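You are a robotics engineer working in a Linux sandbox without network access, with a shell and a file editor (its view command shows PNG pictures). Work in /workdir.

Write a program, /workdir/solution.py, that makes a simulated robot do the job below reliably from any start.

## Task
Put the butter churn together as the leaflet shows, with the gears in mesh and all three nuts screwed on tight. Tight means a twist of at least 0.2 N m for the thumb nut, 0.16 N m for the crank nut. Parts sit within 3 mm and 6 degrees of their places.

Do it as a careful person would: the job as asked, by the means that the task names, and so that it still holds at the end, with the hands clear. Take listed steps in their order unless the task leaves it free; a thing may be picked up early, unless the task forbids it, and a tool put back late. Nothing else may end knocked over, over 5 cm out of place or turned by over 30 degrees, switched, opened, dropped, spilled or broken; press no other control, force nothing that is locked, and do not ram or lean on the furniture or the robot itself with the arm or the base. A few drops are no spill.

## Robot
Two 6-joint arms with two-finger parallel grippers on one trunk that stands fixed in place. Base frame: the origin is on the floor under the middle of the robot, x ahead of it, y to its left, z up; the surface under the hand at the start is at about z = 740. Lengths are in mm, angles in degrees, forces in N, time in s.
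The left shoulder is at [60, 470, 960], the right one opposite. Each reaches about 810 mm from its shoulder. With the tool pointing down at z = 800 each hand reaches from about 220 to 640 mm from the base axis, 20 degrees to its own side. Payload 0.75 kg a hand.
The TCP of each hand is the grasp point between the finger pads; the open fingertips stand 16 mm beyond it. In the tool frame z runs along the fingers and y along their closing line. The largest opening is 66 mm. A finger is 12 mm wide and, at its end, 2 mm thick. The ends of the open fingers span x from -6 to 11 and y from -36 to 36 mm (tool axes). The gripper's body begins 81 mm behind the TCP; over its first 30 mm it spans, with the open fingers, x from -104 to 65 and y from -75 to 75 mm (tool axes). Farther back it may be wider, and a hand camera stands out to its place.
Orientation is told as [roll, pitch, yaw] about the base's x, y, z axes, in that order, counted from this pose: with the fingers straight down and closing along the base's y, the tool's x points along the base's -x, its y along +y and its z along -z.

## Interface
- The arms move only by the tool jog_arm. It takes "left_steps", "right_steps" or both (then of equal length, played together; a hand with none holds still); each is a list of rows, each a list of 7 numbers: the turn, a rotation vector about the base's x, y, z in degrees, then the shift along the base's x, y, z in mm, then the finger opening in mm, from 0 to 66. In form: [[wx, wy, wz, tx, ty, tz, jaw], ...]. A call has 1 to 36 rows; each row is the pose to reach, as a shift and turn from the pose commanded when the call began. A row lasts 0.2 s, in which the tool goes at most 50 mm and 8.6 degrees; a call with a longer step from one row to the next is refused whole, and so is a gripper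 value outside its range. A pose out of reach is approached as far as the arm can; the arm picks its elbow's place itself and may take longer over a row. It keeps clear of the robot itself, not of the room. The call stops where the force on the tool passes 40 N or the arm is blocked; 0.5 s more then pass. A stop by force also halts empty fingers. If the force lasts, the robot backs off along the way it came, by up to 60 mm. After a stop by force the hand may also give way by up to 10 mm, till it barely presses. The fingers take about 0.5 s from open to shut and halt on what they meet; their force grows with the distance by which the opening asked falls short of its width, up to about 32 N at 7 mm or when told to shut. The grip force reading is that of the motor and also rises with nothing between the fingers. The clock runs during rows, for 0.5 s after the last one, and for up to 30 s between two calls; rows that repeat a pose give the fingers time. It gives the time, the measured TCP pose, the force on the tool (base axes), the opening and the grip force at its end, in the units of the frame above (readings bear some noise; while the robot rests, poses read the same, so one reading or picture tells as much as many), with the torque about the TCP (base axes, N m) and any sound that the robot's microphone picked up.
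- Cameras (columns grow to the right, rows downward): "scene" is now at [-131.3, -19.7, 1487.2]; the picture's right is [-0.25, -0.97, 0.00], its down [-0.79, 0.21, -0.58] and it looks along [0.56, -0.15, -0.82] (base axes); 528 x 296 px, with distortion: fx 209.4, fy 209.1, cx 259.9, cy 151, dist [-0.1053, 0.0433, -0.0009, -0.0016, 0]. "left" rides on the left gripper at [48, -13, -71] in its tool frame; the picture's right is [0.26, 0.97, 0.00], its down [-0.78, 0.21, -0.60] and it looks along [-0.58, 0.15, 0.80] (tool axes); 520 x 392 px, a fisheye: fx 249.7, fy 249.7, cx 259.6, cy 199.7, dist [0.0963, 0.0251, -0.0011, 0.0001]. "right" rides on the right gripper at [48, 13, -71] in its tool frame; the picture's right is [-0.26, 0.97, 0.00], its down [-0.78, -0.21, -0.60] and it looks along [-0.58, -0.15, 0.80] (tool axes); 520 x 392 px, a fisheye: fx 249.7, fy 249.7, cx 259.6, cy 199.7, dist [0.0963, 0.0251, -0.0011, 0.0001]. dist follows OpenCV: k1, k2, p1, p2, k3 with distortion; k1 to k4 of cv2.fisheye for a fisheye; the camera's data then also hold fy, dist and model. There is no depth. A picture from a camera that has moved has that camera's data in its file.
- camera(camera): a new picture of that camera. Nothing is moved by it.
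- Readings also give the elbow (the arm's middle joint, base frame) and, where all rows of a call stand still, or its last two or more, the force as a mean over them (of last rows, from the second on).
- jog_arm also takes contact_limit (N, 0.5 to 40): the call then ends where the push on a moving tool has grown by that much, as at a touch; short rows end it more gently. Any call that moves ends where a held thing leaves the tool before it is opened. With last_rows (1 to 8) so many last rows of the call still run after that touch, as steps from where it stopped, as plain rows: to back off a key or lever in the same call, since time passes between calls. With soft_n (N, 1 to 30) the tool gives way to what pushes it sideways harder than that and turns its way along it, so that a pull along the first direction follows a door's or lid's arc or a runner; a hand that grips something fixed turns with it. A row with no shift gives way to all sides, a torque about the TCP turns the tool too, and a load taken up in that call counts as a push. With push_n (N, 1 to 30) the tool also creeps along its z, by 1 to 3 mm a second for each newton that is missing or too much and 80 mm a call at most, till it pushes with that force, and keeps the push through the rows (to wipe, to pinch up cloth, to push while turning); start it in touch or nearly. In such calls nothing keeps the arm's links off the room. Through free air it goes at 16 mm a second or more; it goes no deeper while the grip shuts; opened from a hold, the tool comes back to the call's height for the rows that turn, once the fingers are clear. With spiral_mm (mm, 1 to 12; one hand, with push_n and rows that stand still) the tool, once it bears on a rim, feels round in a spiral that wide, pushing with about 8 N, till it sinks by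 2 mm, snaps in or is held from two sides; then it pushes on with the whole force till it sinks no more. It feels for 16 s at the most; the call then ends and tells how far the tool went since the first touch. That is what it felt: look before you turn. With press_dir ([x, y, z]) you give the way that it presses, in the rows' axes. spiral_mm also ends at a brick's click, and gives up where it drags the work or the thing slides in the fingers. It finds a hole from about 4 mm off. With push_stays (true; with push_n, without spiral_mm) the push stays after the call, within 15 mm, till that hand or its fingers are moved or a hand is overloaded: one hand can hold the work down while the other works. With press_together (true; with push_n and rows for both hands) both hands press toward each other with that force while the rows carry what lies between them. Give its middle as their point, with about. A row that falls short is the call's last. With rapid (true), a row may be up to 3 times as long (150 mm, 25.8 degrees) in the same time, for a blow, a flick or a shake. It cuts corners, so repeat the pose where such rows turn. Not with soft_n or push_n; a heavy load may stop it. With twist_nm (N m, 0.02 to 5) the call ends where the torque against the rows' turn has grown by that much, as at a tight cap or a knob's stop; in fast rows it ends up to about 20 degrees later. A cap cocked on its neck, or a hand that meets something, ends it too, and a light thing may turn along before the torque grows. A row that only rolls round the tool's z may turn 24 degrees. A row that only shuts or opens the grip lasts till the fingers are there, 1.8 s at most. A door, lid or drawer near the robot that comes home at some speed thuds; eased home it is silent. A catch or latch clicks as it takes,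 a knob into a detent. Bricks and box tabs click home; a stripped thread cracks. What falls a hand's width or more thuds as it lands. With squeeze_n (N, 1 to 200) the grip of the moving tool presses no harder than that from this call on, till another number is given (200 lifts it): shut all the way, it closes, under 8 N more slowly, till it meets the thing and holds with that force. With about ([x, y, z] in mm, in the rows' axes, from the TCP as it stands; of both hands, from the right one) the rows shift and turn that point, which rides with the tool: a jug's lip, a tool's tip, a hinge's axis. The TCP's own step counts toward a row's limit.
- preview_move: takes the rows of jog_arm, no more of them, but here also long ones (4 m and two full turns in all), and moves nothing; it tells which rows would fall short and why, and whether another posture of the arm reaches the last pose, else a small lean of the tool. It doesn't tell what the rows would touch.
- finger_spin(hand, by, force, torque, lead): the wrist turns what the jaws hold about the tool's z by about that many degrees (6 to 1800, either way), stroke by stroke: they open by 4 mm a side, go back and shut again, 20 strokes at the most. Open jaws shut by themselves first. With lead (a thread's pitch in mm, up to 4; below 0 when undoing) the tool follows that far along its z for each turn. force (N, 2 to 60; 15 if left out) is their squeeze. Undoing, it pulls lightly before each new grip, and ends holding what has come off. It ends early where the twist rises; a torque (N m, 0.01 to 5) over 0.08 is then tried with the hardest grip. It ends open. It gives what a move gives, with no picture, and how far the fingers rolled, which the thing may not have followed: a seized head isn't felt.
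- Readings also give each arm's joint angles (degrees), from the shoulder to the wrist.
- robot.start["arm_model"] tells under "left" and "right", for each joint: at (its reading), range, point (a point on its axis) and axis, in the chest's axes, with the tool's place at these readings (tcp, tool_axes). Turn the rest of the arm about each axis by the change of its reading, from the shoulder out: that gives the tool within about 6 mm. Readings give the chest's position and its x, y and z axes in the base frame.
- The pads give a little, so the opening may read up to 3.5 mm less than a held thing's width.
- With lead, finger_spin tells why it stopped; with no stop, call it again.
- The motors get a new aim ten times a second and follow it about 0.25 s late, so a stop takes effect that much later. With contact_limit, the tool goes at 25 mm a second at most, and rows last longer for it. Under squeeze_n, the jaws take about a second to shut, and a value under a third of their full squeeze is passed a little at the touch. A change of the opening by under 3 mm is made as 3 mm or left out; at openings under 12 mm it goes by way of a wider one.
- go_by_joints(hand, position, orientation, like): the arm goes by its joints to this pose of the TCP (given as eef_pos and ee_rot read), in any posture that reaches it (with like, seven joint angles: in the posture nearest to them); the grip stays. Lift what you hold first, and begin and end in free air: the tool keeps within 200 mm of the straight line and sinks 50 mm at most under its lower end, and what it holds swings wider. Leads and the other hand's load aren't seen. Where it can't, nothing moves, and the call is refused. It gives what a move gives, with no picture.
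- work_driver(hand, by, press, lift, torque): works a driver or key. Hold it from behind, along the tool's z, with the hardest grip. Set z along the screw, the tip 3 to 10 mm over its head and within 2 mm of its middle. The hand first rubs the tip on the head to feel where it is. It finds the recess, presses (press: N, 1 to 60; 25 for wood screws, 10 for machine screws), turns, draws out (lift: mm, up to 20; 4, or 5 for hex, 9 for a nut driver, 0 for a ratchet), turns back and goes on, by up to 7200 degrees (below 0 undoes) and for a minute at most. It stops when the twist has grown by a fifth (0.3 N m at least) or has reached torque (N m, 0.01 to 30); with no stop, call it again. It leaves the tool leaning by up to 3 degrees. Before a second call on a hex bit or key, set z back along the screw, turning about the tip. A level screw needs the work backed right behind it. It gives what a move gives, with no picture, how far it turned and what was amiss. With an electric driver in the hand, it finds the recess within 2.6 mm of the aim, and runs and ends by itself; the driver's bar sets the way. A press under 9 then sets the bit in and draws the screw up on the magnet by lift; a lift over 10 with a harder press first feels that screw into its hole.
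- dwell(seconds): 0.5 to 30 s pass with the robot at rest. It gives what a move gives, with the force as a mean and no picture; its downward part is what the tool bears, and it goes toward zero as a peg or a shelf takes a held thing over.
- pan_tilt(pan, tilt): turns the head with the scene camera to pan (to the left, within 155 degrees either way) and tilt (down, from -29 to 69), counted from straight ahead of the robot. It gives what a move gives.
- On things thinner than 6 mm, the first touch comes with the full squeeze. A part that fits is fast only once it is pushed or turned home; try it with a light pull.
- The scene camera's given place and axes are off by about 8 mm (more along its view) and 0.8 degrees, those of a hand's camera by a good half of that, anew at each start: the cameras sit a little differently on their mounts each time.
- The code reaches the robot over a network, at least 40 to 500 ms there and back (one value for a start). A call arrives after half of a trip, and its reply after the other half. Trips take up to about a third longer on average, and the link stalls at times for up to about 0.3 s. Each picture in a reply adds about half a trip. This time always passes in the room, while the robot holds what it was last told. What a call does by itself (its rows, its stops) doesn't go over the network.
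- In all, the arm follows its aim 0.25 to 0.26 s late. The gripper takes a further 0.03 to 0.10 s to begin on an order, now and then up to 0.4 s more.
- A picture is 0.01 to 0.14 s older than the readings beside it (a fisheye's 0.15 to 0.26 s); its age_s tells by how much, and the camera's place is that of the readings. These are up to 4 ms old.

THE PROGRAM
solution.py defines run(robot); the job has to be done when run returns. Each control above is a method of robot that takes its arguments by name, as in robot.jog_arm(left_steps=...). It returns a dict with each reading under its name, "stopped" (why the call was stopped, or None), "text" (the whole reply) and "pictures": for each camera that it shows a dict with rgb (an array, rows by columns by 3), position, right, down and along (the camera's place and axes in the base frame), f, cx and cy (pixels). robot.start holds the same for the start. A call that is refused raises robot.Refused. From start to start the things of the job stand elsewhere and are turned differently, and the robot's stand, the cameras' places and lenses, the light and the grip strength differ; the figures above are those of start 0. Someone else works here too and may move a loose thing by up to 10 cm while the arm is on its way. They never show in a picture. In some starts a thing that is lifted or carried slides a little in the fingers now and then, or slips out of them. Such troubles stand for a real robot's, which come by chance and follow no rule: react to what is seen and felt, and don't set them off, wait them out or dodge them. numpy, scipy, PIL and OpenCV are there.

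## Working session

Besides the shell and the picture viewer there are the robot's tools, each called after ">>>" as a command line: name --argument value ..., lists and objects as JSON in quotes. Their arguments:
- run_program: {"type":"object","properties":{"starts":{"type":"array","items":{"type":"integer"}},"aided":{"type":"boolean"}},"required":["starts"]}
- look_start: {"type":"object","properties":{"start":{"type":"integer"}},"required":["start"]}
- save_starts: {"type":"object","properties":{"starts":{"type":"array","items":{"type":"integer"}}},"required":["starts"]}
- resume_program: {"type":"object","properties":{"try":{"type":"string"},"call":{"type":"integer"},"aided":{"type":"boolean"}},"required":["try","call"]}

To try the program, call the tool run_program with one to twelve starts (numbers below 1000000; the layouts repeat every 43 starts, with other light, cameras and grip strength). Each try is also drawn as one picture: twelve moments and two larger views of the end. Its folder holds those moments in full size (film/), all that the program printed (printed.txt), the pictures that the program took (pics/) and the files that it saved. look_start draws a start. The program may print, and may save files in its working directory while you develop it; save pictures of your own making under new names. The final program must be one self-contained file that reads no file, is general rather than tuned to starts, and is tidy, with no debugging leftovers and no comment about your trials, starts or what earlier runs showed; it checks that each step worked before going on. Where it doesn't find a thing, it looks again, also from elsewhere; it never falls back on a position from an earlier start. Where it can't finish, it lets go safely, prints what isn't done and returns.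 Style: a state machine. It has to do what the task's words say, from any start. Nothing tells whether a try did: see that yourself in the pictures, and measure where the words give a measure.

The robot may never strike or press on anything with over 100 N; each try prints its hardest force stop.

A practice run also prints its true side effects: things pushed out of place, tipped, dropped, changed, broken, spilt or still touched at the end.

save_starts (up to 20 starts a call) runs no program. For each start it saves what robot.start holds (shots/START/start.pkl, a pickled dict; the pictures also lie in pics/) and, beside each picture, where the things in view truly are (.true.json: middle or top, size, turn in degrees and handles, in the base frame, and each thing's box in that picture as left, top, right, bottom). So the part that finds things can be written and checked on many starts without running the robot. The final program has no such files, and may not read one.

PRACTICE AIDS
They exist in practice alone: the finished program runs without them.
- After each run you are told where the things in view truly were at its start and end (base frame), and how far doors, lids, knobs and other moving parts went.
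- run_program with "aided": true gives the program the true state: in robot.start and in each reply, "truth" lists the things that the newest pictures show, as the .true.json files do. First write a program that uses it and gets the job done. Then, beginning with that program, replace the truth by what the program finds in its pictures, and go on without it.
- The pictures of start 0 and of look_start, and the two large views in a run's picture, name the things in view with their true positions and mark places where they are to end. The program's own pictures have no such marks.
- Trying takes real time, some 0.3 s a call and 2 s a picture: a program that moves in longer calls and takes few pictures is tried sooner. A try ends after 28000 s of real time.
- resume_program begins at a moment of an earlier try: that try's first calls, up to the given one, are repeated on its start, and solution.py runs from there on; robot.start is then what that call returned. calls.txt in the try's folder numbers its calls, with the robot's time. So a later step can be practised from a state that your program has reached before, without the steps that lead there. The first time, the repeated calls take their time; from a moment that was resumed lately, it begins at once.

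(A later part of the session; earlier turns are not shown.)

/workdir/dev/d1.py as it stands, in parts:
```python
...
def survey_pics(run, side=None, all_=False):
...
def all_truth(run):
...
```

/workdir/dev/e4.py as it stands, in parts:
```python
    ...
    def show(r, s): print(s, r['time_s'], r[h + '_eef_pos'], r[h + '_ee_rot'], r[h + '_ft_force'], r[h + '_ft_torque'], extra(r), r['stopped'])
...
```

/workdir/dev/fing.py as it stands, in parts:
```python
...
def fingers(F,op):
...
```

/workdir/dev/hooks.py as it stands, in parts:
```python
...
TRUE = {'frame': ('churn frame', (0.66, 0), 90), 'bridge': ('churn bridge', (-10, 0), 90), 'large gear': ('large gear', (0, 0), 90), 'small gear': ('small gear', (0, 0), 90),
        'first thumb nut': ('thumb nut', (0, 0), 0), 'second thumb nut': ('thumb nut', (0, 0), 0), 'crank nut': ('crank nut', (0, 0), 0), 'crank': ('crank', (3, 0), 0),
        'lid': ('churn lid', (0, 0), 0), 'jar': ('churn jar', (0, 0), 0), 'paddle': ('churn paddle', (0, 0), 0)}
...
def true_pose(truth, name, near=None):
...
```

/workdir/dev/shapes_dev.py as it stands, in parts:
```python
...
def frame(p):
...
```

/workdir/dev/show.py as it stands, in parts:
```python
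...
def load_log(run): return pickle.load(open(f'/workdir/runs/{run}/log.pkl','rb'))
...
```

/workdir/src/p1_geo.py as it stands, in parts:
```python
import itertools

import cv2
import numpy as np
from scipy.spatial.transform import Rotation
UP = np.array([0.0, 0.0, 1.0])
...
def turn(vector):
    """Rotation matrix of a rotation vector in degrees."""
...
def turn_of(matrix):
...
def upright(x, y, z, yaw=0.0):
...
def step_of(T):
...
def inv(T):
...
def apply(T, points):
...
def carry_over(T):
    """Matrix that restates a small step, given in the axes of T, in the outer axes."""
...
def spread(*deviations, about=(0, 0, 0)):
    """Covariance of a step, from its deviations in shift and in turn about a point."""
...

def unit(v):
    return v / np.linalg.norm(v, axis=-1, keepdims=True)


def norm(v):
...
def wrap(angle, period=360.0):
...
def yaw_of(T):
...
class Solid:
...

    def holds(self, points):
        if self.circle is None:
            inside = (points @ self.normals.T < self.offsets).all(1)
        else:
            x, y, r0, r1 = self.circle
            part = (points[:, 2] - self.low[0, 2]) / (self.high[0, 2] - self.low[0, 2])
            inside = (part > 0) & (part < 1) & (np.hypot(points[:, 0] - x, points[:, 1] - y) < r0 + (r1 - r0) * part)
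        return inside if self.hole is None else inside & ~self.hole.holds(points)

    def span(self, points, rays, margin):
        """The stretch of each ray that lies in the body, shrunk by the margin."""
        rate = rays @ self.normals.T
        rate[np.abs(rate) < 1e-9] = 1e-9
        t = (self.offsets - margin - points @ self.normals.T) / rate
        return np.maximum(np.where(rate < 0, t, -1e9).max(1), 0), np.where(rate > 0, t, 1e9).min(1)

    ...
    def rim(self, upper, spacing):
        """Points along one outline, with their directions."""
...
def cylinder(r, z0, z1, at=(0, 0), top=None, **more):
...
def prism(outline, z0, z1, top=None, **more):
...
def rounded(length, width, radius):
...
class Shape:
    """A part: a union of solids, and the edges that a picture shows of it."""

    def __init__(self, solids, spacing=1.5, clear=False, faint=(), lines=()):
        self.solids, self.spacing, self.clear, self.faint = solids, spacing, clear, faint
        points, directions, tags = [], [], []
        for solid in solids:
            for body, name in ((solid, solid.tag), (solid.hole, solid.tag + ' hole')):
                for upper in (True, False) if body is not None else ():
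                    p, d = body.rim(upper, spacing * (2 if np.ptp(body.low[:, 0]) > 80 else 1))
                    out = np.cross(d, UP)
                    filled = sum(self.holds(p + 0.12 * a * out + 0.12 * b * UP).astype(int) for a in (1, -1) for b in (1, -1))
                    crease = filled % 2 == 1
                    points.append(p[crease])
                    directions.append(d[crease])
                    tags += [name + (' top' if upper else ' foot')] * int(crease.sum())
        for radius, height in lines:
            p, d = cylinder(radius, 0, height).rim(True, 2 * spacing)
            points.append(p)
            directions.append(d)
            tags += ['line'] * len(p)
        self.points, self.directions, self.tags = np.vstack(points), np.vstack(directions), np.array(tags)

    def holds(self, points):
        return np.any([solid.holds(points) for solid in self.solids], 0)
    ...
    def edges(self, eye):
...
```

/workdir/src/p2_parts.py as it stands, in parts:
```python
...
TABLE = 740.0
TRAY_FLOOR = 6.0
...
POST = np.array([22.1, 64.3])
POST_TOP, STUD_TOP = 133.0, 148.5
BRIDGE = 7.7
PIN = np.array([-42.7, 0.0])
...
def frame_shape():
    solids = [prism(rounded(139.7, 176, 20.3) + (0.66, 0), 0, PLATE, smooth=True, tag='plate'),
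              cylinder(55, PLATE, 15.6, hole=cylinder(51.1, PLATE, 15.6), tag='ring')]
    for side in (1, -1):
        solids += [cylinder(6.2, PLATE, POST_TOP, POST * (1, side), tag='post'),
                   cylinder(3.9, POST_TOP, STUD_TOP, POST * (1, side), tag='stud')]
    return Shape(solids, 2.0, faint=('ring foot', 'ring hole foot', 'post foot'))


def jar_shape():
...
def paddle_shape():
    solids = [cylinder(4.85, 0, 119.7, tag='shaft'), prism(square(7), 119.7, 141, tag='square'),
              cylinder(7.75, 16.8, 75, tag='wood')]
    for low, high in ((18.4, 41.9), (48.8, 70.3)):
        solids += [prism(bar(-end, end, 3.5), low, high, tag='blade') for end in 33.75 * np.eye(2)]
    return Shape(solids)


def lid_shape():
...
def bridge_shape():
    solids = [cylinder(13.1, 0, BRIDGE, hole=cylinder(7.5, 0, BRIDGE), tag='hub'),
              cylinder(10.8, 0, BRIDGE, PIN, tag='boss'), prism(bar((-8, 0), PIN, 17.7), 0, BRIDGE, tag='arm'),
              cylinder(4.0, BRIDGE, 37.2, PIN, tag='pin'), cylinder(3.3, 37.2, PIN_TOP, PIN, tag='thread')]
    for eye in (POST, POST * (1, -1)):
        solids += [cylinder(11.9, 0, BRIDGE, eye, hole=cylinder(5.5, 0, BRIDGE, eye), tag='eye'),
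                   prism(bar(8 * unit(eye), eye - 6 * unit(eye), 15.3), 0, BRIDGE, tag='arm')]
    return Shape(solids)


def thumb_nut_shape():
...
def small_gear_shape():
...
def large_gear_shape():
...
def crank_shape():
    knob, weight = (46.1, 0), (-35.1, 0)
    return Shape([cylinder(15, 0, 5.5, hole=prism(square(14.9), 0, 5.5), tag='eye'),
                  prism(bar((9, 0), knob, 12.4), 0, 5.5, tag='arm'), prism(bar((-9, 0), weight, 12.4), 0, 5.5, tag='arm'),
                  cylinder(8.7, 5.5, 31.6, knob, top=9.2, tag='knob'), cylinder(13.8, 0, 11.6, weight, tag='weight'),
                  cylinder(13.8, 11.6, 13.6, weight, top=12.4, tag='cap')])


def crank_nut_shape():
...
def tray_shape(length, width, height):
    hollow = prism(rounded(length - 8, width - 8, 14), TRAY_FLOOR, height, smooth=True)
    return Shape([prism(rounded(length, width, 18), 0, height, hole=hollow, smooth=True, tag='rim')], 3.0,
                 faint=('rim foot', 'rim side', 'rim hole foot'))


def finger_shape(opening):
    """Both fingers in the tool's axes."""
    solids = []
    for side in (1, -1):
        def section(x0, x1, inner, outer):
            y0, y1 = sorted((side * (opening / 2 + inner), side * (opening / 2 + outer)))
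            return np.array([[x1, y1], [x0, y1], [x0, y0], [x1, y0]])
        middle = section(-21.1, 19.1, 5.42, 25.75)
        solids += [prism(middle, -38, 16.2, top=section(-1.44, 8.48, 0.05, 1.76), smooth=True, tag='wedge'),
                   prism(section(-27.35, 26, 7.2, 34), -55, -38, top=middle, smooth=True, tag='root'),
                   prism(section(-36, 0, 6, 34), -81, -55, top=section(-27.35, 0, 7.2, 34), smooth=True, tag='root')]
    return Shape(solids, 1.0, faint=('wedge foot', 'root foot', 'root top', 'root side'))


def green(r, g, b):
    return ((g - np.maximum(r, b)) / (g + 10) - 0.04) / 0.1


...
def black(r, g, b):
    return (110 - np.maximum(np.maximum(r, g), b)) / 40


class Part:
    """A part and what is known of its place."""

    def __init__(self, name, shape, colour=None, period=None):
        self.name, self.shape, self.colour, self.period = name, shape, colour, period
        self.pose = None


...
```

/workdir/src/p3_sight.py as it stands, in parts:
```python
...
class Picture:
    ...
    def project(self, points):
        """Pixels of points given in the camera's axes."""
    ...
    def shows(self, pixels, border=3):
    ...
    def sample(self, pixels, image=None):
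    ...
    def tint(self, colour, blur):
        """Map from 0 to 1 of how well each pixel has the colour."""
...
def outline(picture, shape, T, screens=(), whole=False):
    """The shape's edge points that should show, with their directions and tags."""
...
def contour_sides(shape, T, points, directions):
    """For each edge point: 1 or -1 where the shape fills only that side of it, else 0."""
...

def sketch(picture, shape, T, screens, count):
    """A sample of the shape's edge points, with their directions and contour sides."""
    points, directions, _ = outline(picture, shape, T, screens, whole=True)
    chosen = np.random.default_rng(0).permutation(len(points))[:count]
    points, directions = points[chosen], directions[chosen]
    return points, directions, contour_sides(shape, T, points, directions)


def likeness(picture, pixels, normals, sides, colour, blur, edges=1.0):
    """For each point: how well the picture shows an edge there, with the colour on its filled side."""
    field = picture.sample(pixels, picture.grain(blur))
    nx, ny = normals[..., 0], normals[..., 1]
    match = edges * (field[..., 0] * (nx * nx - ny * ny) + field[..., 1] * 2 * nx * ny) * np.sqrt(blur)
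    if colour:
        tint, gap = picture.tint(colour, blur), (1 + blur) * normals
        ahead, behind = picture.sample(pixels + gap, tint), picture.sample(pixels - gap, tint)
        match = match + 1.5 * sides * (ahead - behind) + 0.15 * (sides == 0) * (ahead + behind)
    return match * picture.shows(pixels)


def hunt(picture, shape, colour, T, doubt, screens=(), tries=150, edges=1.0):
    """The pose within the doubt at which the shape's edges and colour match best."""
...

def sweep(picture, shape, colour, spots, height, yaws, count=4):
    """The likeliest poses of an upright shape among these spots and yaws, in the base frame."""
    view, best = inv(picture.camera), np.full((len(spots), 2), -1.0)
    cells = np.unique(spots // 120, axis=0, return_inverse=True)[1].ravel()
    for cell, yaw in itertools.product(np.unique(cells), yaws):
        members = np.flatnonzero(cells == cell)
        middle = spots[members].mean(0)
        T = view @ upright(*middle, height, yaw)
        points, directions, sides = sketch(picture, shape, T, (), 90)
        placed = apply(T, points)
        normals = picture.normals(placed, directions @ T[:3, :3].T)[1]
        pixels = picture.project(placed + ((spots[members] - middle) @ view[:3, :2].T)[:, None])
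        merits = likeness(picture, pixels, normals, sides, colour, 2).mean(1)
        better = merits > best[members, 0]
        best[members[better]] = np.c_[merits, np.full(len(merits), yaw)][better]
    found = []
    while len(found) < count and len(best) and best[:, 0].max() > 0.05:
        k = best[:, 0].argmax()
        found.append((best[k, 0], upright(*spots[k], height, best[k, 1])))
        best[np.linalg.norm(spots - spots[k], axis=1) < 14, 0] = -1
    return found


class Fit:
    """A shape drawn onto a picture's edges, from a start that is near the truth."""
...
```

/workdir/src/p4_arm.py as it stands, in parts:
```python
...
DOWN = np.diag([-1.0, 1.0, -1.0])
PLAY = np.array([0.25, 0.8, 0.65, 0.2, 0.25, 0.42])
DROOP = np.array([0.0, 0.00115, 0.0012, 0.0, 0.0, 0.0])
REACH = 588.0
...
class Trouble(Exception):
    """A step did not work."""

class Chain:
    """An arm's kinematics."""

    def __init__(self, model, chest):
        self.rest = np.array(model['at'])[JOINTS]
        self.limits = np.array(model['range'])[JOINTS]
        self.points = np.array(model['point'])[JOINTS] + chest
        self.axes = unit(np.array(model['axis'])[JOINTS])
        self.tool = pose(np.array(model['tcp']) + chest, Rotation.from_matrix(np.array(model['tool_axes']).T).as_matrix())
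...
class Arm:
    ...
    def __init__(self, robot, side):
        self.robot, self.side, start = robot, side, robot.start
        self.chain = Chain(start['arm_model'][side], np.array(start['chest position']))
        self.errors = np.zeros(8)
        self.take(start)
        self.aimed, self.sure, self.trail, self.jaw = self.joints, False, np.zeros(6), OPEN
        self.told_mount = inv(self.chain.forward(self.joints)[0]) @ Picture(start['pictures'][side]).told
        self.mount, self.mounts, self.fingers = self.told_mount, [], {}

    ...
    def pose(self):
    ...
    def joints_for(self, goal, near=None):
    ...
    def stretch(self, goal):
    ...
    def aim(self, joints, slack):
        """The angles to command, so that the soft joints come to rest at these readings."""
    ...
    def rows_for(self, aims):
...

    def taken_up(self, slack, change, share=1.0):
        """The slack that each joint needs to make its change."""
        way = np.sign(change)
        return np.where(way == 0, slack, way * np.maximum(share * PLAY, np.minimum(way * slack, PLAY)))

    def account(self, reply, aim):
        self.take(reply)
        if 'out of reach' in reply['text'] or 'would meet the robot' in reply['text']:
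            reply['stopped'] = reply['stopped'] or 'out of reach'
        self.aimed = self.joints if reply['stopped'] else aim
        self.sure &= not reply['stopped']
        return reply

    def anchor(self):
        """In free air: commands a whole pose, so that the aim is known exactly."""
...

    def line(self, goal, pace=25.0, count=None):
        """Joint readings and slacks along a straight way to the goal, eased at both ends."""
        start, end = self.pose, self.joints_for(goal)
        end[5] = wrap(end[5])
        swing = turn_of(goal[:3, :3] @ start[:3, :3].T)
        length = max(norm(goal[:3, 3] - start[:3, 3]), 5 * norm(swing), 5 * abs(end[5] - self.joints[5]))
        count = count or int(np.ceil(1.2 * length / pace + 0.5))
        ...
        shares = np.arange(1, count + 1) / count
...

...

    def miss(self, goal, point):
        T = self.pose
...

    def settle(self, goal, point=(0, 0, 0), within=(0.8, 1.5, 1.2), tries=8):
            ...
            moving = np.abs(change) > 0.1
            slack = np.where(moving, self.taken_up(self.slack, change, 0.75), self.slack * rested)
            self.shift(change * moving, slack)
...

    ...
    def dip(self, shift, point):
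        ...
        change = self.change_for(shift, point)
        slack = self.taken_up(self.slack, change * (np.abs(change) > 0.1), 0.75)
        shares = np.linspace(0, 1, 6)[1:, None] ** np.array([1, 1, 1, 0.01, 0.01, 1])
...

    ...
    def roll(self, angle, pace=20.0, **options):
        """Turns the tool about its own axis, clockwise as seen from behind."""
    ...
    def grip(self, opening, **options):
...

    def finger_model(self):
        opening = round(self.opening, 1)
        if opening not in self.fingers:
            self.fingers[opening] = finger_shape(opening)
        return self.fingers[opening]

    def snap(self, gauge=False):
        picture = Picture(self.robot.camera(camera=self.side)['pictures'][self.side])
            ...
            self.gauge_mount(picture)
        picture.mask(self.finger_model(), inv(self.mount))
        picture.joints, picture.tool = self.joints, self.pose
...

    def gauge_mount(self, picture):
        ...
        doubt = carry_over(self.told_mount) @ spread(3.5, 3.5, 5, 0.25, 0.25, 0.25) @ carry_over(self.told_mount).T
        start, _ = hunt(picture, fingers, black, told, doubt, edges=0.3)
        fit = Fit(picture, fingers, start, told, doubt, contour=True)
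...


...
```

View /workdir/pics/m.png

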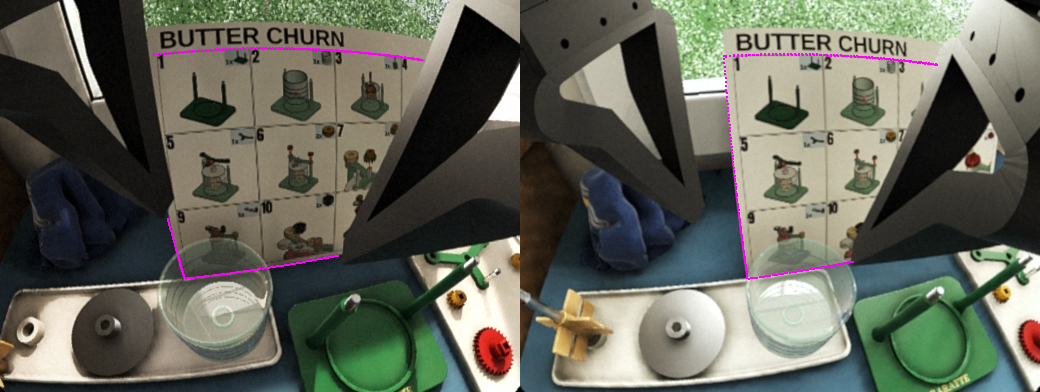

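```bash
cd /workdir; cp -r src dev/src_v1; python3 - <<'E'
s=open('src/p1_geo.py').read()
s=s.replace('''import itertools

import cv2''','''import itertools
from collections import Counter, namedtuple

import cv2''')
s=s.replace('''def unit(v):''','''def between(A, B, share):
    swing = turn_of(B[:3, :3] @ A[:3, :3].T)
    return pose(A[:3, 3] + share * (B - A)[:3, 3], turn(share * swing) @ A[:3, :3])


def apart(A, B):
    """Level distance between two poses."""
    return norm((A - B)[:2, 3])


def unit(v):''')
a=s.index("    def holds(self, points):\n        if self.circle"); b=s.index("    def span(")
s=s[:a]+'''    def distance(self, points):
        """Roughly how far each point lies outside the body."""
        if self.circle is None:
            outside = (points @ self.normals.T - self.offsets).max(1)
        else:
            x, y, r0, r1 = self.circle
            z0, z1, z = self.low[0, 2], self.high[0, 2], points[:, 2]
            wall = np.hypot(points[:, 0] - x, points[:, 1] - y) - np.interp(z, (z0, z1), (r0, r1))
            outside = np.maximum(wall, np.maximum(z0 - z, z - z1))
        return outside if self.hole is None else np.maximum(outside, -self.hole.distance(points))

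    def skin(self, spacing):
        """Points all over the body's sides."""
        levels = np.linspace(0, 1, int(np.ceil((self.high - self.low)[0, 2] / spacing)) + 1)
        rings = [self.low + level * (self.high - self.low) for level in levels]
        if self.circle is not None:
            return np.vstack([ring[::3] for ring in rings])
        return np.vstack([np.linspace(p, q, int(norm(q - p) / spacing) + 1, endpoint=False)
                          for ring in rings for p, q in zip(ring, np.roll(ring, -1, 0))])

'''+s[b:]
s=s.replace('''    def __init__(self, solids, spacing=1.5, clear=False, faint=(), lines=()):
        self.solids, self.spacing, self.clear, self.faint = solids, spacing, clear, faint''','''    def __init__(self, solids, spacing=1.5, clear=False, faint=(), bare=(), lines=()):
        self.solids, self.spacing, self.clear, self.faint, self.bare = solids, spacing, clear, faint, bare''')
s=s.replace('''    """A part: a union of solids, and the edges that a picture shows of it."""''','''    """A union of solids and its edges. Faint edges don't show in pictures; bare solids lack the thing's colour."""''')
s=s.replace('''filled = sum(self.holds(p + 0.12 * a * out + 0.12 * b * UP).astype(int) for a in (1, -1) for b in (1, -1))''','''filled = sum(self.distance(p + a * out + b * UP) < 0 for a in (0.12, -0.12) for b in (0.12, -0.12))''')
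s=s.replace('''    def holds(self, points):
        return np.any([solid.holds(points) for solid in self.solids], 0)
''','''        self.radius, self.height = np.hypot(*self.points[:, :2].T).max(), self.points[:, 2].max()
        self.heart = self.points[self.painted(self.tags)].mean(0)

    def painted(self, tags):
        return np.array([tag.split()[0] not in self.bare for tag in tags], bool)

    def distance(self, points):
        return np.min([solid.distance(points) for solid in self.solids], 0)

    def skin(self, spacing):
        return np.vstack([solid.skin(spacing) for solid in self.solids])
''')
s=s.replace("np.array(tags)\n\n        self.radius","np.array(tags)\n        self.radius")
open('src/p1_geo.py','w').write(s)

s=open('src/p2_parts.py').read()
s=s.replace("faint=('ring foot', 'ring hole foot', 'post foot'))","faint=('ring foot', 'ring hole foot', 'post foot'), bare=('stud',))")
s=s.replace("""for end in 33.75 * np.eye(2)]
    return Shape(solids)""","""for end in 33.75 * np.eye(2)]
    return Shape(solids, bare=('shaft', 'square'))""")
s=s.replace("""0, BRIDGE, tag='arm')]
    return Shape(solids)""","""0, BRIDGE, tag='arm')]
    return Shape(solids, bare=('pin', 'thread'))""")
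s=s.replace("top=12.4, tag='cap')])","top=12.4, tag='cap')], bare=('eye', 'arm', 'weight', 'cap'))")
s=s.replace("""    return (110 - np.maximum(np.maximum(r, g), b)) / 40
""","""    most, least = np.maximum(np.maximum(r, g), b), np.minimum(np.minimum(r, g), b)
    return np.minimum((140 - most) / 50, (0.4 - (most - least) / (most + 20)) / 0.15)


def dark(r, g, b):
    return (110 - np.maximum(np.maximum(r, g), b)) / 40
""")
s=s[:s.index("class Part:")]+'''def stack(*steps):
    """A plain stand-in for a round part, from the radius and top of each step."""
    feet = [0] + [top for _, top in steps]
    return Shape([cylinder(radius, foot, top, tag='step') for (radius, top), foot in zip(steps, feet)])


class Thing:
    """Something on the table, how to tell it in a picture, and what is known of its place.

    least is the share of its edges that a picture must match; yaws are those to try in a search;
    twins are turns that leave all but its square bore or boss unchanged.
    """

    def __init__(self, name, shape, colour, least, yaws=(0,), rough=None, twins=()):
        self.name, self.shape, self.colour, self.least = name, shape, colour, least
        self.yaws, self.rough, self.twins = yaws, rough or shape, twins
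        self.pose, self.sure, self.ruled_out = None, False, []


# The fingertips pinch 'at' this place, 'tip' mm high, and read 'width'; 'yaws' is None where any will do.
Grip = namedtuple('Grip', 'at tip opening width lean yaws', defaults=(0, None))
# A part meets its seat 'entry' mm above its 'place' in the frame, and fits there every 'period' degrees.
Seat = namedtuple('Seat', 'place entry period', defaults=(None,))
# A nut runs down in about 'turn' degrees, and is then tightened to 'twist'; 'needed' is the least that will do.
Thread = namedtuple('Thread', 'turn twist needed')
PITCH = 1.25


class Part(Thing):
    """A thing that goes onto the frame. Once it is there, 'local' is its pose in the frame."""

    def __init__(self, grip, seat, *looks, thread=None, **more):
        super().__init__(*looks, **more)
        self.grip, self.seat, self.thread = grip, seat, thread
        self.local, self.held, self.grasped, self.turned, self.done = None, None, None, 0.0, False
        self.skin = self.rough.skin(12)


def churn_parts():
    """The parts in the leaflet's order."""
    top = POST_TOP + BRIDGE
    crank_yaws = [side + skew for side in (0, 180) for skew in (0, 15, -15, 30, -30)]
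    thumb_nuts = [Part(Grip((0, 0), 4.5, 44, 26.5), Seat((POST[0], side * POST[1], top), 7.4),
                       name, thumb_nut_shape(), brass, 0.7, rough=stack((14.2, 14.9)), thread=Thread(2035, 0.32, 0.2))
                  for name, side in (('first thumb nut', -1), ('second thumb nut', 1))]
    return [
        Part(Grip((0, -48.6), 71, 26, 4.0, 20), Seat((0, 0, 11.5), 5.0), 'jar', jar_shape(), None, 0.45),
        Part(Grip((0, 0), 103, 36, 8.6, 20), Seat((0, 0, 18), 10.0), 'paddle', paddle_shape(), wood, 0.45, range(0, 90, 15)),
        Part(Grip((0, 0), 12.8, 44, 22.6, 10), Seat((0, 0, 106), 53.0), 'lid', lid_shape(), None, 0.6),
        Part(Grip((-24, 0), 0.6, 36, 17.5, 10, (0, 180)), Seat((0, 0, POST_TOP), 15.5, 360),
             'bridge', bridge_shape(), green, 0.5, range(0, 360, 10)),
        *thumb_nuts,
        Part(Grip((0, 0), 10.3, 36, 17.9), Seat((0, 0, top), 18.3, 90), 'small gear', small_gear_shape(), brass, 0.48,
             rough=stack((12.5, 8.9), (9.6, 16.8)), twins=(30, 60)),
        Part(Grip((0, 0), 11.8, 40, 23.4), Seat((*PIN, top), 36.2, 12), 'large gear', large_gear_shape(), red, 0.45,
             rough=stack((30.5, 8.5), (12, 20.7), (8, 27.4)), twins=range(12, 180, 12)),
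        Part(Grip((0, 0), 0.7, 46, 28.9, 0, crank_yaws), Seat((*PIN, top + 21), 6.7, 90),
             'crank', crank_shape(), wood, 0.42, range(0, 360, 10)),
        Part(Grip((0, 0), 7.5, 40, 24.7), Seat((*PIN, POST_TOP + 37.2), 6.9), 'crank nut', crank_nut_shape(), black, 0.55,
             thread=Thread(1920, 0.28, 0.16))]
'''
s=s.replace('''    hollow = prism(rounded(length - 8, width - 8, 14), TRAY_FLOOR, height, smooth=True)''','''    """A tray's rim."""
    hollow = prism(rounded(length - 8, width - 8, 14), -50, height + 50, smooth=True)''')
s=s.replace('''    return Shape([prism(rounded(length, width, 18), 0, height, hole=hollow, smooth=True, tag='rim')], 3.0,
                 faint=('rim foot', 'rim side', 'rim hole foot'))''','''    return Shape([prism(rounded(length, width, 18), 0, height, hole=hollow, smooth=True, tag='rim')], 3.0,
                 faint=('rim foot', 'rim side'))''')
open('src/p2_parts.py','w').write(s)

s=open('src/p3_sight.py').read()
a=s.index("def sketch("); b=s.index("def likeness(")
s=s[:a]+'''def sketch(picture, shape, T, screens, count):
    """A sample of the shape's edge points, with their directions and the sides on which its colour lies."""
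    points, directions, tags = outline(picture, shape, T, screens, whole=True)
    chosen = np.random.default_rng(0).permutation(len(points))[:count]
    points, directions = points[chosen], directions[chosen]
    return points, directions, contour_sides(shape, T, points, directions) * shape.painted(tags[chosen])


def colour_share(picture, shape, colour, T, screens):
    """How much of the shape's contour has the colour on its inner side."""
    points, directions, sides = sketch(picture, shape, T, screens, 300)
    pixels, normals = picture.normals(apply(T, points), directions @ T[:3, :3].T)
    inner = (pixels + 2.5 * sides[:, None] * normals)[(sides != 0) & picture.shows(pixels)]
    return float(picture.sample(inner[None], picture.tint(colour, 1)).mean()) if len(inner) else 0.0


'''+s[b:]
s=s.replace('''        middle = spots[members].mean(0)
        T = view @ upright(*middle, height, yaw)''','''        if colour and shape.radius < 100:
            hearts = apply(view, apply(upright(0, 0, height, yaw), shape.heart) + np.c_[spots[members], 0 * members])
            members = members[picture.sample(picture.project(hearts)[None], picture.tint(colour, 4))[0] > 0.1]
        if not len(members):
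            continue
        middle = spots[members].mean(0)
        T = view @ upright(*middle, height, yaw)''')
s=s.replace("best[:, 0].max() > 0.05:","best[:, 0].max() > 0.25:").replace("axis=1) < 14, 0] = -1","axis=1) < 10 + shape.radius / 3, 0] = -1")
open('src/p3_sight.py','w').write(s)

s=open('src/p4_arm.py').read()
s=s.replace("PLAY = np.array([0.25, 0.8, 0.65, 0.2, 0.25, 0.42])","PLAY = np.array([0.22, 0.6, 0.5, 0.15, 0.18, 0.35])").replace("0.00115, 0.0012","0.00127, 0.0015")
s=s.replace('''    def taken_up(self, slack, change, share=1.0):
        """The slack that each joint needs to make its change."""
        way = np.sign(change)
        return np.where(way == 0, slack, way * np.maximum(share * PLAY, np.minimum(way * slack, PLAY)))
''','''    @staticmethod
    def taken_up(slack, change):
        """The slack that each joint needs to make its change."""
        way = np.sign(change)
        return np.where(way == 0, slack, way * np.clip(way * slack, PLAY, 1.35 * PLAY))
''').replace(", 0.75), self.slack * rested","), self.slack * rested").replace("(np.abs(change) > 0.1), 0.75)","(np.abs(change) > 0.1))")
s=s.replace('''        self.sure &= not reply['stopped']
        return reply''','''        self.sure &= not reply['stopped']
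        if self.cargo is not None and self.opening < self.cargo.grip.width * 0.6:
            raise Trouble(f'the {self.cargo.name} slipped out of the {self.side} hand')
        return reply''')
s=s.replace("self.mount, self.mounts, self.fingers = self.told_mount, [], {}","self.mount, self.mounts, self.fingers, self.cargo = self.told_mount, [], {}, None")
a=s.index("    def line("); b=s.index("    def miss(")
s=s[:a]+'''    def way(self, goal):
        """Poses along the straight way to a goal, turning the way round that the last joint allows."""
        start, end = self.pose, self.joints_for(goal)
        swing = goal[:3, :3] @ start[:3, :3].T
        expected = self.chain.sense * (end[0] - self.joints[0] - wrap(end[5]) + self.joints[5])
        yaw = expected + wrap(yaw_of(swing) - expected)
        tilt = turn_of(turn((0, 0, -yaw)) @ swing)
        count = int(max(norm((goal - start)[:3, 3]), 3 * abs(yaw), 3 * norm(tilt)) / 20) + 2
        return [pose(start[:3, 3] + share * (goal - start)[:3, 3], turn((0, 0, share * yaw)) @ turn(share * tilt) @ start[:3, :3])
                for share in np.linspace(0, 1, count)]

    def course(self, poses, places):
        """Joint readings and slacks at these fractional places along a list of poses."""
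        path, slacks, joints, slack = [], [], self.joints, self.slack
        for place in places:
            k = min(int(place), len(poses) - 2)
            before, joints = joints, self.joints_for(between(poses[k], poses[k + 1], place - k), joints)
            way = np.sign(joints - before) * (np.abs(joints - before) > 0.05)
            slack = np.where(way == 0, slack, way * PLAY)
            path.append(joints)
            slacks.append(slack)
        return np.array(path), np.array(slacks)

    def play(self, path, slacks, hold=1, **options):
        aims = [self.aim(joints, slack) for joints, slack in zip(path, slacks)]
        return self.account(self.robot.jog_arm(**{self.side + '_steps': self.rows_for(aims + aims[-1:] * hold)}, **options), aims[-1])

    def follow(self, poses, pace):
        """Goes along poses through free air, and learns how the joints trail their aims."""
        if max(map(self.stretch, poses[1:])) > max(REACH + 10, self.stretch(poses[0])):
            raise Trouble(f'the {self.side} hand cannot reach {np.round(poses[-1][:3, 3])}')
        steps = [step_of(inv(A) @ B) for A, B in zip(poses, poses[1:])]
        lengths = np.cumsum([0] + [max(norm(step[:3]), 5 * norm(step[3:]), 1e-3) for step in steps])
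        legs = int(lengths[-1] / (27 * pace)) + 1
        for leg in range(legs):
            shares = (leg + eased(int(1.2 * lengths[-1] / legs / pace + 1.5))) / legs
            before = self.joints
            path, slacks = self.course(poses, np.interp(shares * lengths[-1], lengths, np.arange(len(poses))))
            reply = self.play(path, slacks, hold=2)
            if reply['stopped']:
                raise Trouble(f'the {self.side} arm was stopped: {reply["stopped"]}')
            slack, moved = self.slack, np.abs(self.joints - before) > 1.5
            self.trail += np.where(moved, 0.5 * (slacks[-1] - slack), np.clip(slack, -1.35 * PLAY, 1.35 * PLAY) - slack)

    def travel(self, goal, pace=25.0):
        self.follow(self.way(goal), pace)

'''+s[b:]
s=s.replace('''class Chain:''','''def eased(count):
    """Shares of a way, row by row, that begin and end gently."""
    shares = np.arange(1, count + 1) / count
    return shares - 0.2 * np.sin(2 * np.pi * shares) / (2 * np.pi)


class Chain:''')
s=s.replace("hunt(picture, fingers, black,","hunt(picture, fingers, dark,")
s=s.replace('''    def finger_model(self):
        opening = round(self.opening, 1)
        if opening not in self.fingers:
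            self.fingers[opening] = finger_shape(opening)
        return self.fingers[opening]

''','').replace("self.finger_model()","finger_shape(round(self.opening, 1))").replace("self.mount, self.mounts, self.fingers, self.cargo = self.told_mount, [], {}, None","self.mount, self.mounts, self.cargo = self.told_mount, [], None")
open('src/p4_arm.py','w').write(s)
s=open('src/p2_parts.py').read()
s=s.replace("def finger_shape(opening):","@functools.lru_cache(None)\ndef finger_shape(opening):")
s=s.replace('''def green(r, g, b):''','''@functools.lru_cache(None)
def hand_skin(opening):
    """Points all over the hand in the tool's axes, and the gap that each should keep from other things."""
    body = np.array([[65.0, 75], [-104, 75], [-104, -75], [65, -75]])
    points = np.vstack([finger_shape(opening).skin(7), cylinder(20, -81, -55, (48, 0)).skin(15),
                        cylinder(45, -230, -111).skin(25)] + [prism(k * body, -111, -81).skin(20) for k in (1, 0.75, 0.5)])
    return points, np.clip(1.5 + 0.12 * (16 - points[:, 2]), 1.5, 11)


def green(r, g, b):''')
open('src/p2_parts.py','w').write(s)
s=open('src/p1_geo.py').read(); open('src/p1_geo.py','w').write(s.replace("import itertools","import functools\nimport itertools"))
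E
cd dev; python3 - <<'E'
from lib import *
P=churn_parts(); print([(p.name,len(p.shape.points),len(p.skin),round(p.shape.radius,1),np.round(p.shape.heart)) for p in P]); print(len(hand_skin(40)[0]))
t=tray_shape(245,270,14); print(len(t.points),set(t.tags), t.distance(np.array([[0,0,5.],[120,0,5],[110,0,5],[120,0,20],[130,0,5]])))
E
```

```text
[('jar', 315, 220, np.float64(50.3), array([ 0.,  0., 50.])), ('paddle', 720, 316, np.float64(33.8), array([ 0.,  0., 45.])), ('lid', 356, 68, np.float64(51.2), array([-0., -0., 13.])), ('bridge', 810, 188, np.float64(79.9), array([5., 0., 4.])), ('first thumb nut', 228, 24, np.float64(14.2), array([-0.,  0., 10.])), ('second thumb nut', 228, 24, np.float64(14.2), array([-0.,  0., 10.])), ('small gear', 404, 32, np.float64(13.8), array([ 0., -0.,  7.])), ('large gear', 802, 84, np.float64(31.9), array([-0., -0.,  9.])), ('crank', 475, 124, np.float64(55.3), array([46.,  0., 19.])), ('crank nut', 246, 32, np.float64(13.1), array([ 0., -0., 11.]))]
1008
344 {np.str_('rim foot'), np.str_('rim top')} [55.  -1.5  8.5  6.   7.5]
```

```bash
cd /workdir; cat > src/p5_bench.py <<'E'
# ---------------------------------------------------------------- the table and what stands on it

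NEAR_SIDE, FAR_SIDE, HALF_WIDTH = 180.0, 720.0, 660.0
SIGHT = 540.0
RESTING = spread(9, 9, 2.5, 0.3, 0.3, 6)
VIEW_DOUBT = spread(1.2, 1.2, 1.2, 0.3, 0.3, 0.3)


def table_spots(picture, step, sight=SIGHT):
    """A grid over the part of the table that a picture shows."""
    spots = np.mgrid[NEAR_SIDE:FAR_SIDE:step, -HALF_WIDTH:HALF_WIDTH:step].reshape(2, -1).T
    seen = apply(inv(picture.camera), np.c_[spots, np.full(len(spots), TABLE + 15)])
    return spots[picture.shows(picture.project(seen)) & (np.linalg.norm(seen, axis=1) < sight) & (seen[:, 2] > 0)]


class Bench:
    """All that is known of the frame, the parts and the trays."""

    def __init__(self):
        self.frame = Thing('frame', frame_shape(), green, 0.42, range(-180, 180, 15), twins=(180,))
        self.frame.local = np.eye(4)
        self.trays = [Thing('tray', tray_shape(*size), white, 0.65, range(0, 180, 6)) for size in ((245, 270, 14), (118, 355, 20))]
        self.parts = churn_parts()
        self.named = {thing.name: thing for thing in (self.frame, *self.parts)}

    def loose(self):
        return [part for part in self.parts if part.local is None and part.held is None]

    def known(self):
        return [thing for thing in (self.frame, *self.trays, *self.parts) if thing.pose is not None]

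    def move_churn(self, T):
        for thing in (self.frame, *self.parts):
            if thing.local is not None:
                thing.pose = T @ thing.local

    def rested(self, T):
        """The pose stood upright on the table or on a tray."""
        in_tray = any(tray.sure and tray.shape.solids[0].hole.distance(apply(inv(tray.pose), [T[:3, 3]]))[0] < 0
                      for tray in self.trays)
        return upright(*T[:2, 3], TABLE + TRAY_FLOOR * in_tray, yaw_of(T))

    def gap(self, points, margins=0.0, without=None):
        """How much room these points have, beyond their margins, from all that stands about."""
        gap, margins = 30.0, np.broadcast_to(margins, len(points))
        for thing in self.known():
            if thing is not without and thing.held is None:
                local = apply(inv(thing.pose), points)
                near = (np.hypot(local[:, 0], local[:, 1]) < thing.rough.radius + 40) & (local[:, 2] < thing.rough.height + 40)
                if near.any():
                    gap = min(gap, float((thing.rough.distance(local[near]) - margins[near]).min()))
        return gap

    # -- seeing

    @staticmethod
    def shown(picture, thing, T):
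        """The share of a thing that a picture would show."""
        points = apply(inv(picture.camera) @ T, thing.rough.points)
        return float((picture.shows(picture.project(points)) & (np.linalg.norm(points, axis=1) < SIGHT + 60)).mean())

    def measure(self, picture, thing, expected, doubt, camera=VIEW_DOUBT, twins=False):
        """Fits a thing near where it is expected. The fit tells where it was 'seen' and whether it is 'good'."""
        view = inv(picture.camera)
        screens = [(other.rough, view @ other.pose) for other in self.known()
                   if other is not thing and other.sure and apart(other.pose, expected) < 150]

        def belief(T):
            lever = carry_over(inv(T))
            return T, doubt + lever @ camera @ lever.T

        def match(T):
            points, directions, _ = outline(picture, thing.shape, T, screens)
            pixels, normals = picture.normals(apply(T, points)[None], directions[None] @ T[:3, :3].T)
            return likeness(picture, pixels, normals, None, None, 1).sum()

        prior = belief(view @ expected)
        fit = Fit(picture, thing.shape, hunt(picture, thing.shape, thing.colour, *prior, screens)[0], *prior, screens)
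        if twins and thing.twins and fit.count:
            twist = max((upright(0, 0, 0, yaw) for yaw in (0, *thing.twins)), key=lambda twist: match(fit.pose @ twist))
            fit = Fit(picture, thing.shape, fit.pose @ twist, *belief(prior[0] @ twist), screens)
        fit.seen, fit.good = picture.camera @ fit.pose, fit.support >= thing.least and fit.count >= 25
        fit.screens = screens
        return fit

    @staticmethod
    def coloured(picture, thing, fit):
        return not thing.colour or colour_share(picture, thing.shape, thing.colour, fit.pose, fit.screens) > 0.25

    def review(self, picture):
        """Brings the loose things up to date with a picture."""
        for thing in (*self.trays, *self.loose()):
            if thing.sure:
                share = self.shown(picture, thing, thing.pose)
                if share > (0.25 if thing in self.trays else 0.6):
                    fit = self.measure(picture, thing, thing.pose, RESTING)
                    if fit.good and not self.in_the_way(thing, fit.seen):
                        self.note(thing, fit.seen)
                    elif share > 0.85 and thing not in self.trays:
                        thing.sure = False
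        for things in (self.trays, self.loose()):
            self.discover(picture, [thing for thing in things if not thing.sure])

    def discover(self, picture, things):
        """Looks all over a picture for things whose places are not known."""
        finds = []
        for thing in things:
            spots = table_spots(picture, 7.0 if thing in self.trays else 3.5)
            for _, T in sweep(picture, thing.rough, thing.colour, spots, TABLE + 3, thing.yaws):
                if self.shown(picture, thing, T) > 0.7 and not self.in_the_way(thing, T):
                    fit = self.measure(picture, thing, T, spread(3, 3, 3, 0.3, 0.3, 10))
                    if fit.good and self.coloured(picture, thing, fit) and all(apart(fit.seen, U) > 20 for U in thing.ruled_out):
                        finds.append((fit.support / thing.least * np.sqrt(thing.shape.radius), thing, fit.seen))
        for _, thing, T in sorted(finds, key=lambda find: -find[0]):
            if not thing.sure and not self.in_the_way(thing, T):
                self.note(thing, T)

    def overlapping(self, thing, T):
        def within(a, A, b, B):
            return b.rough.distance(apply(inv(B) @ A, [(0, 0, 6), a.rough.heart])).min() < 6
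        if thing in self.trays:
            return [tray for tray in self.trays if tray is not thing and tray.sure and apart(tray.pose, T) < 170]
        return [other for other in self.known() if other is not thing and other not in self.trays
                and (within(thing, T, other, other.pose) or within(other, other.pose, thing, T))]

    def in_the_way(self, thing, T):
        """Whether something that is at least about as big is known to stand there."""
        return any(other.sure and (other.local is not None or other.shape.radius > 0.7 * thing.shape.radius)
                   for other in self.overlapping(thing, T))

    def note(self, thing, T):
        for other in self.overlapping(thing, T):
            other.pose, other.sure = None, False
        thing.pose, thing.sure = upright(*T[:2, 3], TABLE, yaw_of(T)) if thing in self.trays else self.rested(T), True
E
python3 - <<'E'
s=open('/workdir/src/p2_parts.py').read()
s=s.replace("""        self.pose, self.sure, self.ruled_out = None, False, []
""","""        self.pose, self.sure, self.ruled_out = None, False, []
        self.local, self.held = None, None
""").replace("self.local, self.held, self.grasped, self.turned, self.done = None, None, None, 0.0, False","self.grasped, self.turned, self.done = None, 0.0, False")
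s=s.replace('''    twins are turns that leave all but its square bore or boss unchanged.
''','''    twins are turns after which it looks nearly the same. Besides its pose it has a 'local' one
    in the frame while it is on the churn, and a 'held' one in the tool while it is carried.
''').replace('''"""A thing that goes onto the frame. Once it is there, 'local' is its pose in the frame."""''','''"""A thing that goes onto the frame."""''')
open('/workdir/src/p2_parts.py','w').write(s)
s=open('/workdir/src/p3_sight.py').read()
s=s.replace("yaws, count=4)","yaws, count=5)")
open('/workdir/src/p3_sight.py','w').write(s)
E
cd dev; sed -i 's/p\[1-4\]/p[1-6]/' lib.py; cat > d4.py <<'E'
from d1 import *
import sys,time
for run in sys.argv[1].split():
    T=all_truth(run); B=Bench(); L=load_log(run); m=[s for s in L['states']['gather']['marks']][0]
    B.move_churn(upright(m[0],m[1],TABLE,m[2])); B.frame.sure=True; t0=time.time()
    for p in survey_pics(run):
        t=time.time(); before={id(x):x.sure for x in B.trays+B.parts}; B.review(p); out=[]
        for x in B.trays+B.parts:
            if x.sure:
                tr=[np.array(t_['centre'][:2]) for t_ in T if 'tray' in t_['name'] and (t_['size'][0]>300)==(x is B.trays[1])] if x.name=='tray' else [true_pose([t_],x.name)[:2,3] for t_ in T if t_['name']==TRUE[x.name][0]]
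                d=min(norm(x.pose[:2,3]-y) for y in tr)
                if d>30: out.append(f'WRONG {x.name} {np.round(x.pose[:2,3])}')
                elif not before[id(x)]: out.append('+'+x.name.replace(' thumb nut',''))
            elif before[id(x)]: out.append('-'+x.name)
        if out: print(run[4:],p.n,round(time.time()-t),' '.join(out))
    print(run,'missing',[x.name for x in B.trays+B.parts if not x.sure],round(time.time()-t0),'nuts apart',round(apart(B.parts[4].pose,B.parts[5].pose)) if B.parts[5].sure and B.parts[4].sure else None)
E
(timeout 550 python3 d4.py "024_start1 024_start3 024_start7" > o1.txt 2>&1 &  timeout 550 python3 d4.py "024_start8 024_start15 024_start43" > o2.txt 2>&1; wait); cat o1.txt o2.txt
```

```text
start1 14 28 +tray +jar +lid +bridge +small gear +large gear WRONG crank [536. 539.]
start1 16 15 +paddle -crank WRONG crank nut [596. 497.]
start1 18 13 WRONG first thumb nut [549. 542.] WRONG crank [439. 617.] WRONG crank nut [584. 507.]
start1 20 9 WRONG first thumb nut [549. 542.] WRONG crank [393. 617.] WRONG crank nut [584. 507.]
start1 22 6 WRONG first thumb nut [549. 542.] WRONG crank [393. 617.] WRONG crank nut [584. 507.]
start1 31 4 WRONG first thumb nut [549. 542.] +second WRONG crank [393. 617.] WRONG crank nut [584. 507.]
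start1 33 3 WRONG first thumb nut [549. 542.] WRONG crank [393. 617.] WRONG crank nut [584. 507.]
start1 35 6 +tray WRONG first thumb nut [549. 542.] WRONG crank [393. 617.] WRONG crank nut [584. 507.]
start1 37 1 WRONG first thumb nut [549. 542.] WRONG crank [393. 617.] WRONG crank nut [584. 507.]
start1 39 1 WRONG first thumb nut [549. 542.] WRONG crank [393. 617.] WRONG crank nut [584. 507.]
024_start1 missing [] 87 nuts apart 836
start3 14 29 +tray +jar +lid +bridge +small gear +large gear
start3 16 13 +paddle WRONG crank nut [589. 497.]
start3 18 12 WRONG tray [664. 173.] -paddle WRONG crank [556. 570.] -crank nut
start3 20 5 WRONG tray [664. 173.] WRONG crank [556. 570.]
start3 22 4 WRONG tray [664. 173.] WRONG crank [556. 570.] +crank nut
start3 31 3 WRONG tray [664. 173.] +first WRONG crank [556. 570.]
start3 33 3 WRONG tray [664. 173.] +second WRONG crank [556. 570.]
start3 35 5 WRONG tray [664. 173.] WRONG crank [556. 570.]
start3 37 5 WRONG tray [664. 173.] -small gear WRONG crank [556. 570.]
start3 39 5 WRONG tray [664. 173.] +small gear WRONG crank [556. 570.]
024_start3 missing ['paddle'] 83 nuts apart 81
start7 14 28 +tray +jar +paddle +lid +small gear WRONG crank nut [ 527. -180.]
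start7 16 13 -paddle WRONG crank [574. 440.] WRONG crank nut [ 527. -180.]
start7 18 23 +paddle WRONG crank [574. 483.] WRONG crank nut [ 527. -180.]
start7 20 10 WRONG crank [574. 483.] WRONG crank nut [ 527. -180.]
start7 22 19 -small gear +large gear WRONG crank [574. 483.] WRONG crank nut [ 526. -179.]
start7 31 13 +bridge +first +small gear WRONG crank [574. 483.] -crank nut
start7 33 3 WRONG crank [574. 483.] +crank nut
start7 35 5 +tray +second WRONG crank [574. 483.]
start7 37 1 -first thumb nut WRONG crank [574. 483.]
start7 39 2 -second thumb nut WRONG crank [574. 483.]
024_start7 missing ['first thumb nut', 'second thumb nut'] 119 nuts apart None
start8 14 23 +tray +jar +lid WRONG crank [ 470. -120.]
start8 16 11 +paddle WRONG crank [ 470. -120.] WRONG crank nut [573. 396.]
start8 18 11 WRONG crank [ 470. -120.] WRONG crank nut [576. 407.]
start8 20 6 WRONG first thumb nut [593. 429.] WRONG crank [ 470. -120.] WRONG crank nut [562. 398.]
start8 22 15 WRONG first thumb nut [593. 429.] +large gear -crank WRONG crank nut [700.  35.]
start8 31 11 +bridge WRONG first thumb nut [593. 429.] +second +small gear WRONG crank nut [700.  35.]
start8 33 5 WRONG first thumb nut [593. 429.] WRONG crank nut [700.  35.]
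start8 35 10 +tray WRONG first thumb nut [593. 429.] WRONG crank nut [700.  35.]
start8 37 6 WRONG first thumb nut [593. 429.] -second thumb nut +crank WRONG crank nut [700.  35.]
start8 39 3 WRONG first thumb nut [593. 429.] +second WRONG crank nut [690.  35.]
024_start8 missing [] 102 nuts apart 787
start15 14 21 +jar +paddle +lid
start15 16 15 +tray
start15 20 15 -paddle -lid WRONG crank [590. 364.]
start15 22 19 +paddle +lid WRONG large gear [ 426. -234.] -crank
start15 31 18 +bridge +first WRONG large gear [ 426. -234.]
start15 33 5 WRONG large gear [ 426. -234.] +crank nut
start15 35 12 +tray +second -large gear WRONG crank [ 450. -255.]
start15 37 11 -second thumb nut +small gear +large gear
start15 39 5 +second -large gear -crank nut
024_start15 missing ['large gear', 'crank nut'] 138 nuts apart 210
start43 14 25 +tray +jar +paddle +lid +small gear
start43 16 9 WRONG crank nut [621. 337.]
start43 18 11 WRONG crank nut [609. 339.]
start43 20 8 WRONG first thumb nut [645. 380.] WRONG crank [334. 588.] WRONG crank nut [607. 333.]
start43 22 6 WRONG first thumb nut [639. 420.] +large gear WRONG crank [334. 588.] -crank nut
start43 31 8 +bridge WRONG first thumb nut [639. 420.] +second WRONG crank [334. 588.]
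start43 33 2 WRONG first thumb nut [639. 420.] WRONG crank [334. 588.]
start43 35 4 +tray WRONG first thumb nut [639. 420.] WRONG crank [334. 588.] +crank nut
start43 37 1 WRONG first thumb nut [639. 420.] WRONG crank [334. 588.] -crank nut
start43 39 1 WRONG first thumb nut [639. 420.] WRONG crank [334. 588.] +crank nut
024_start43 missing [] 75 nuts apart 824
```

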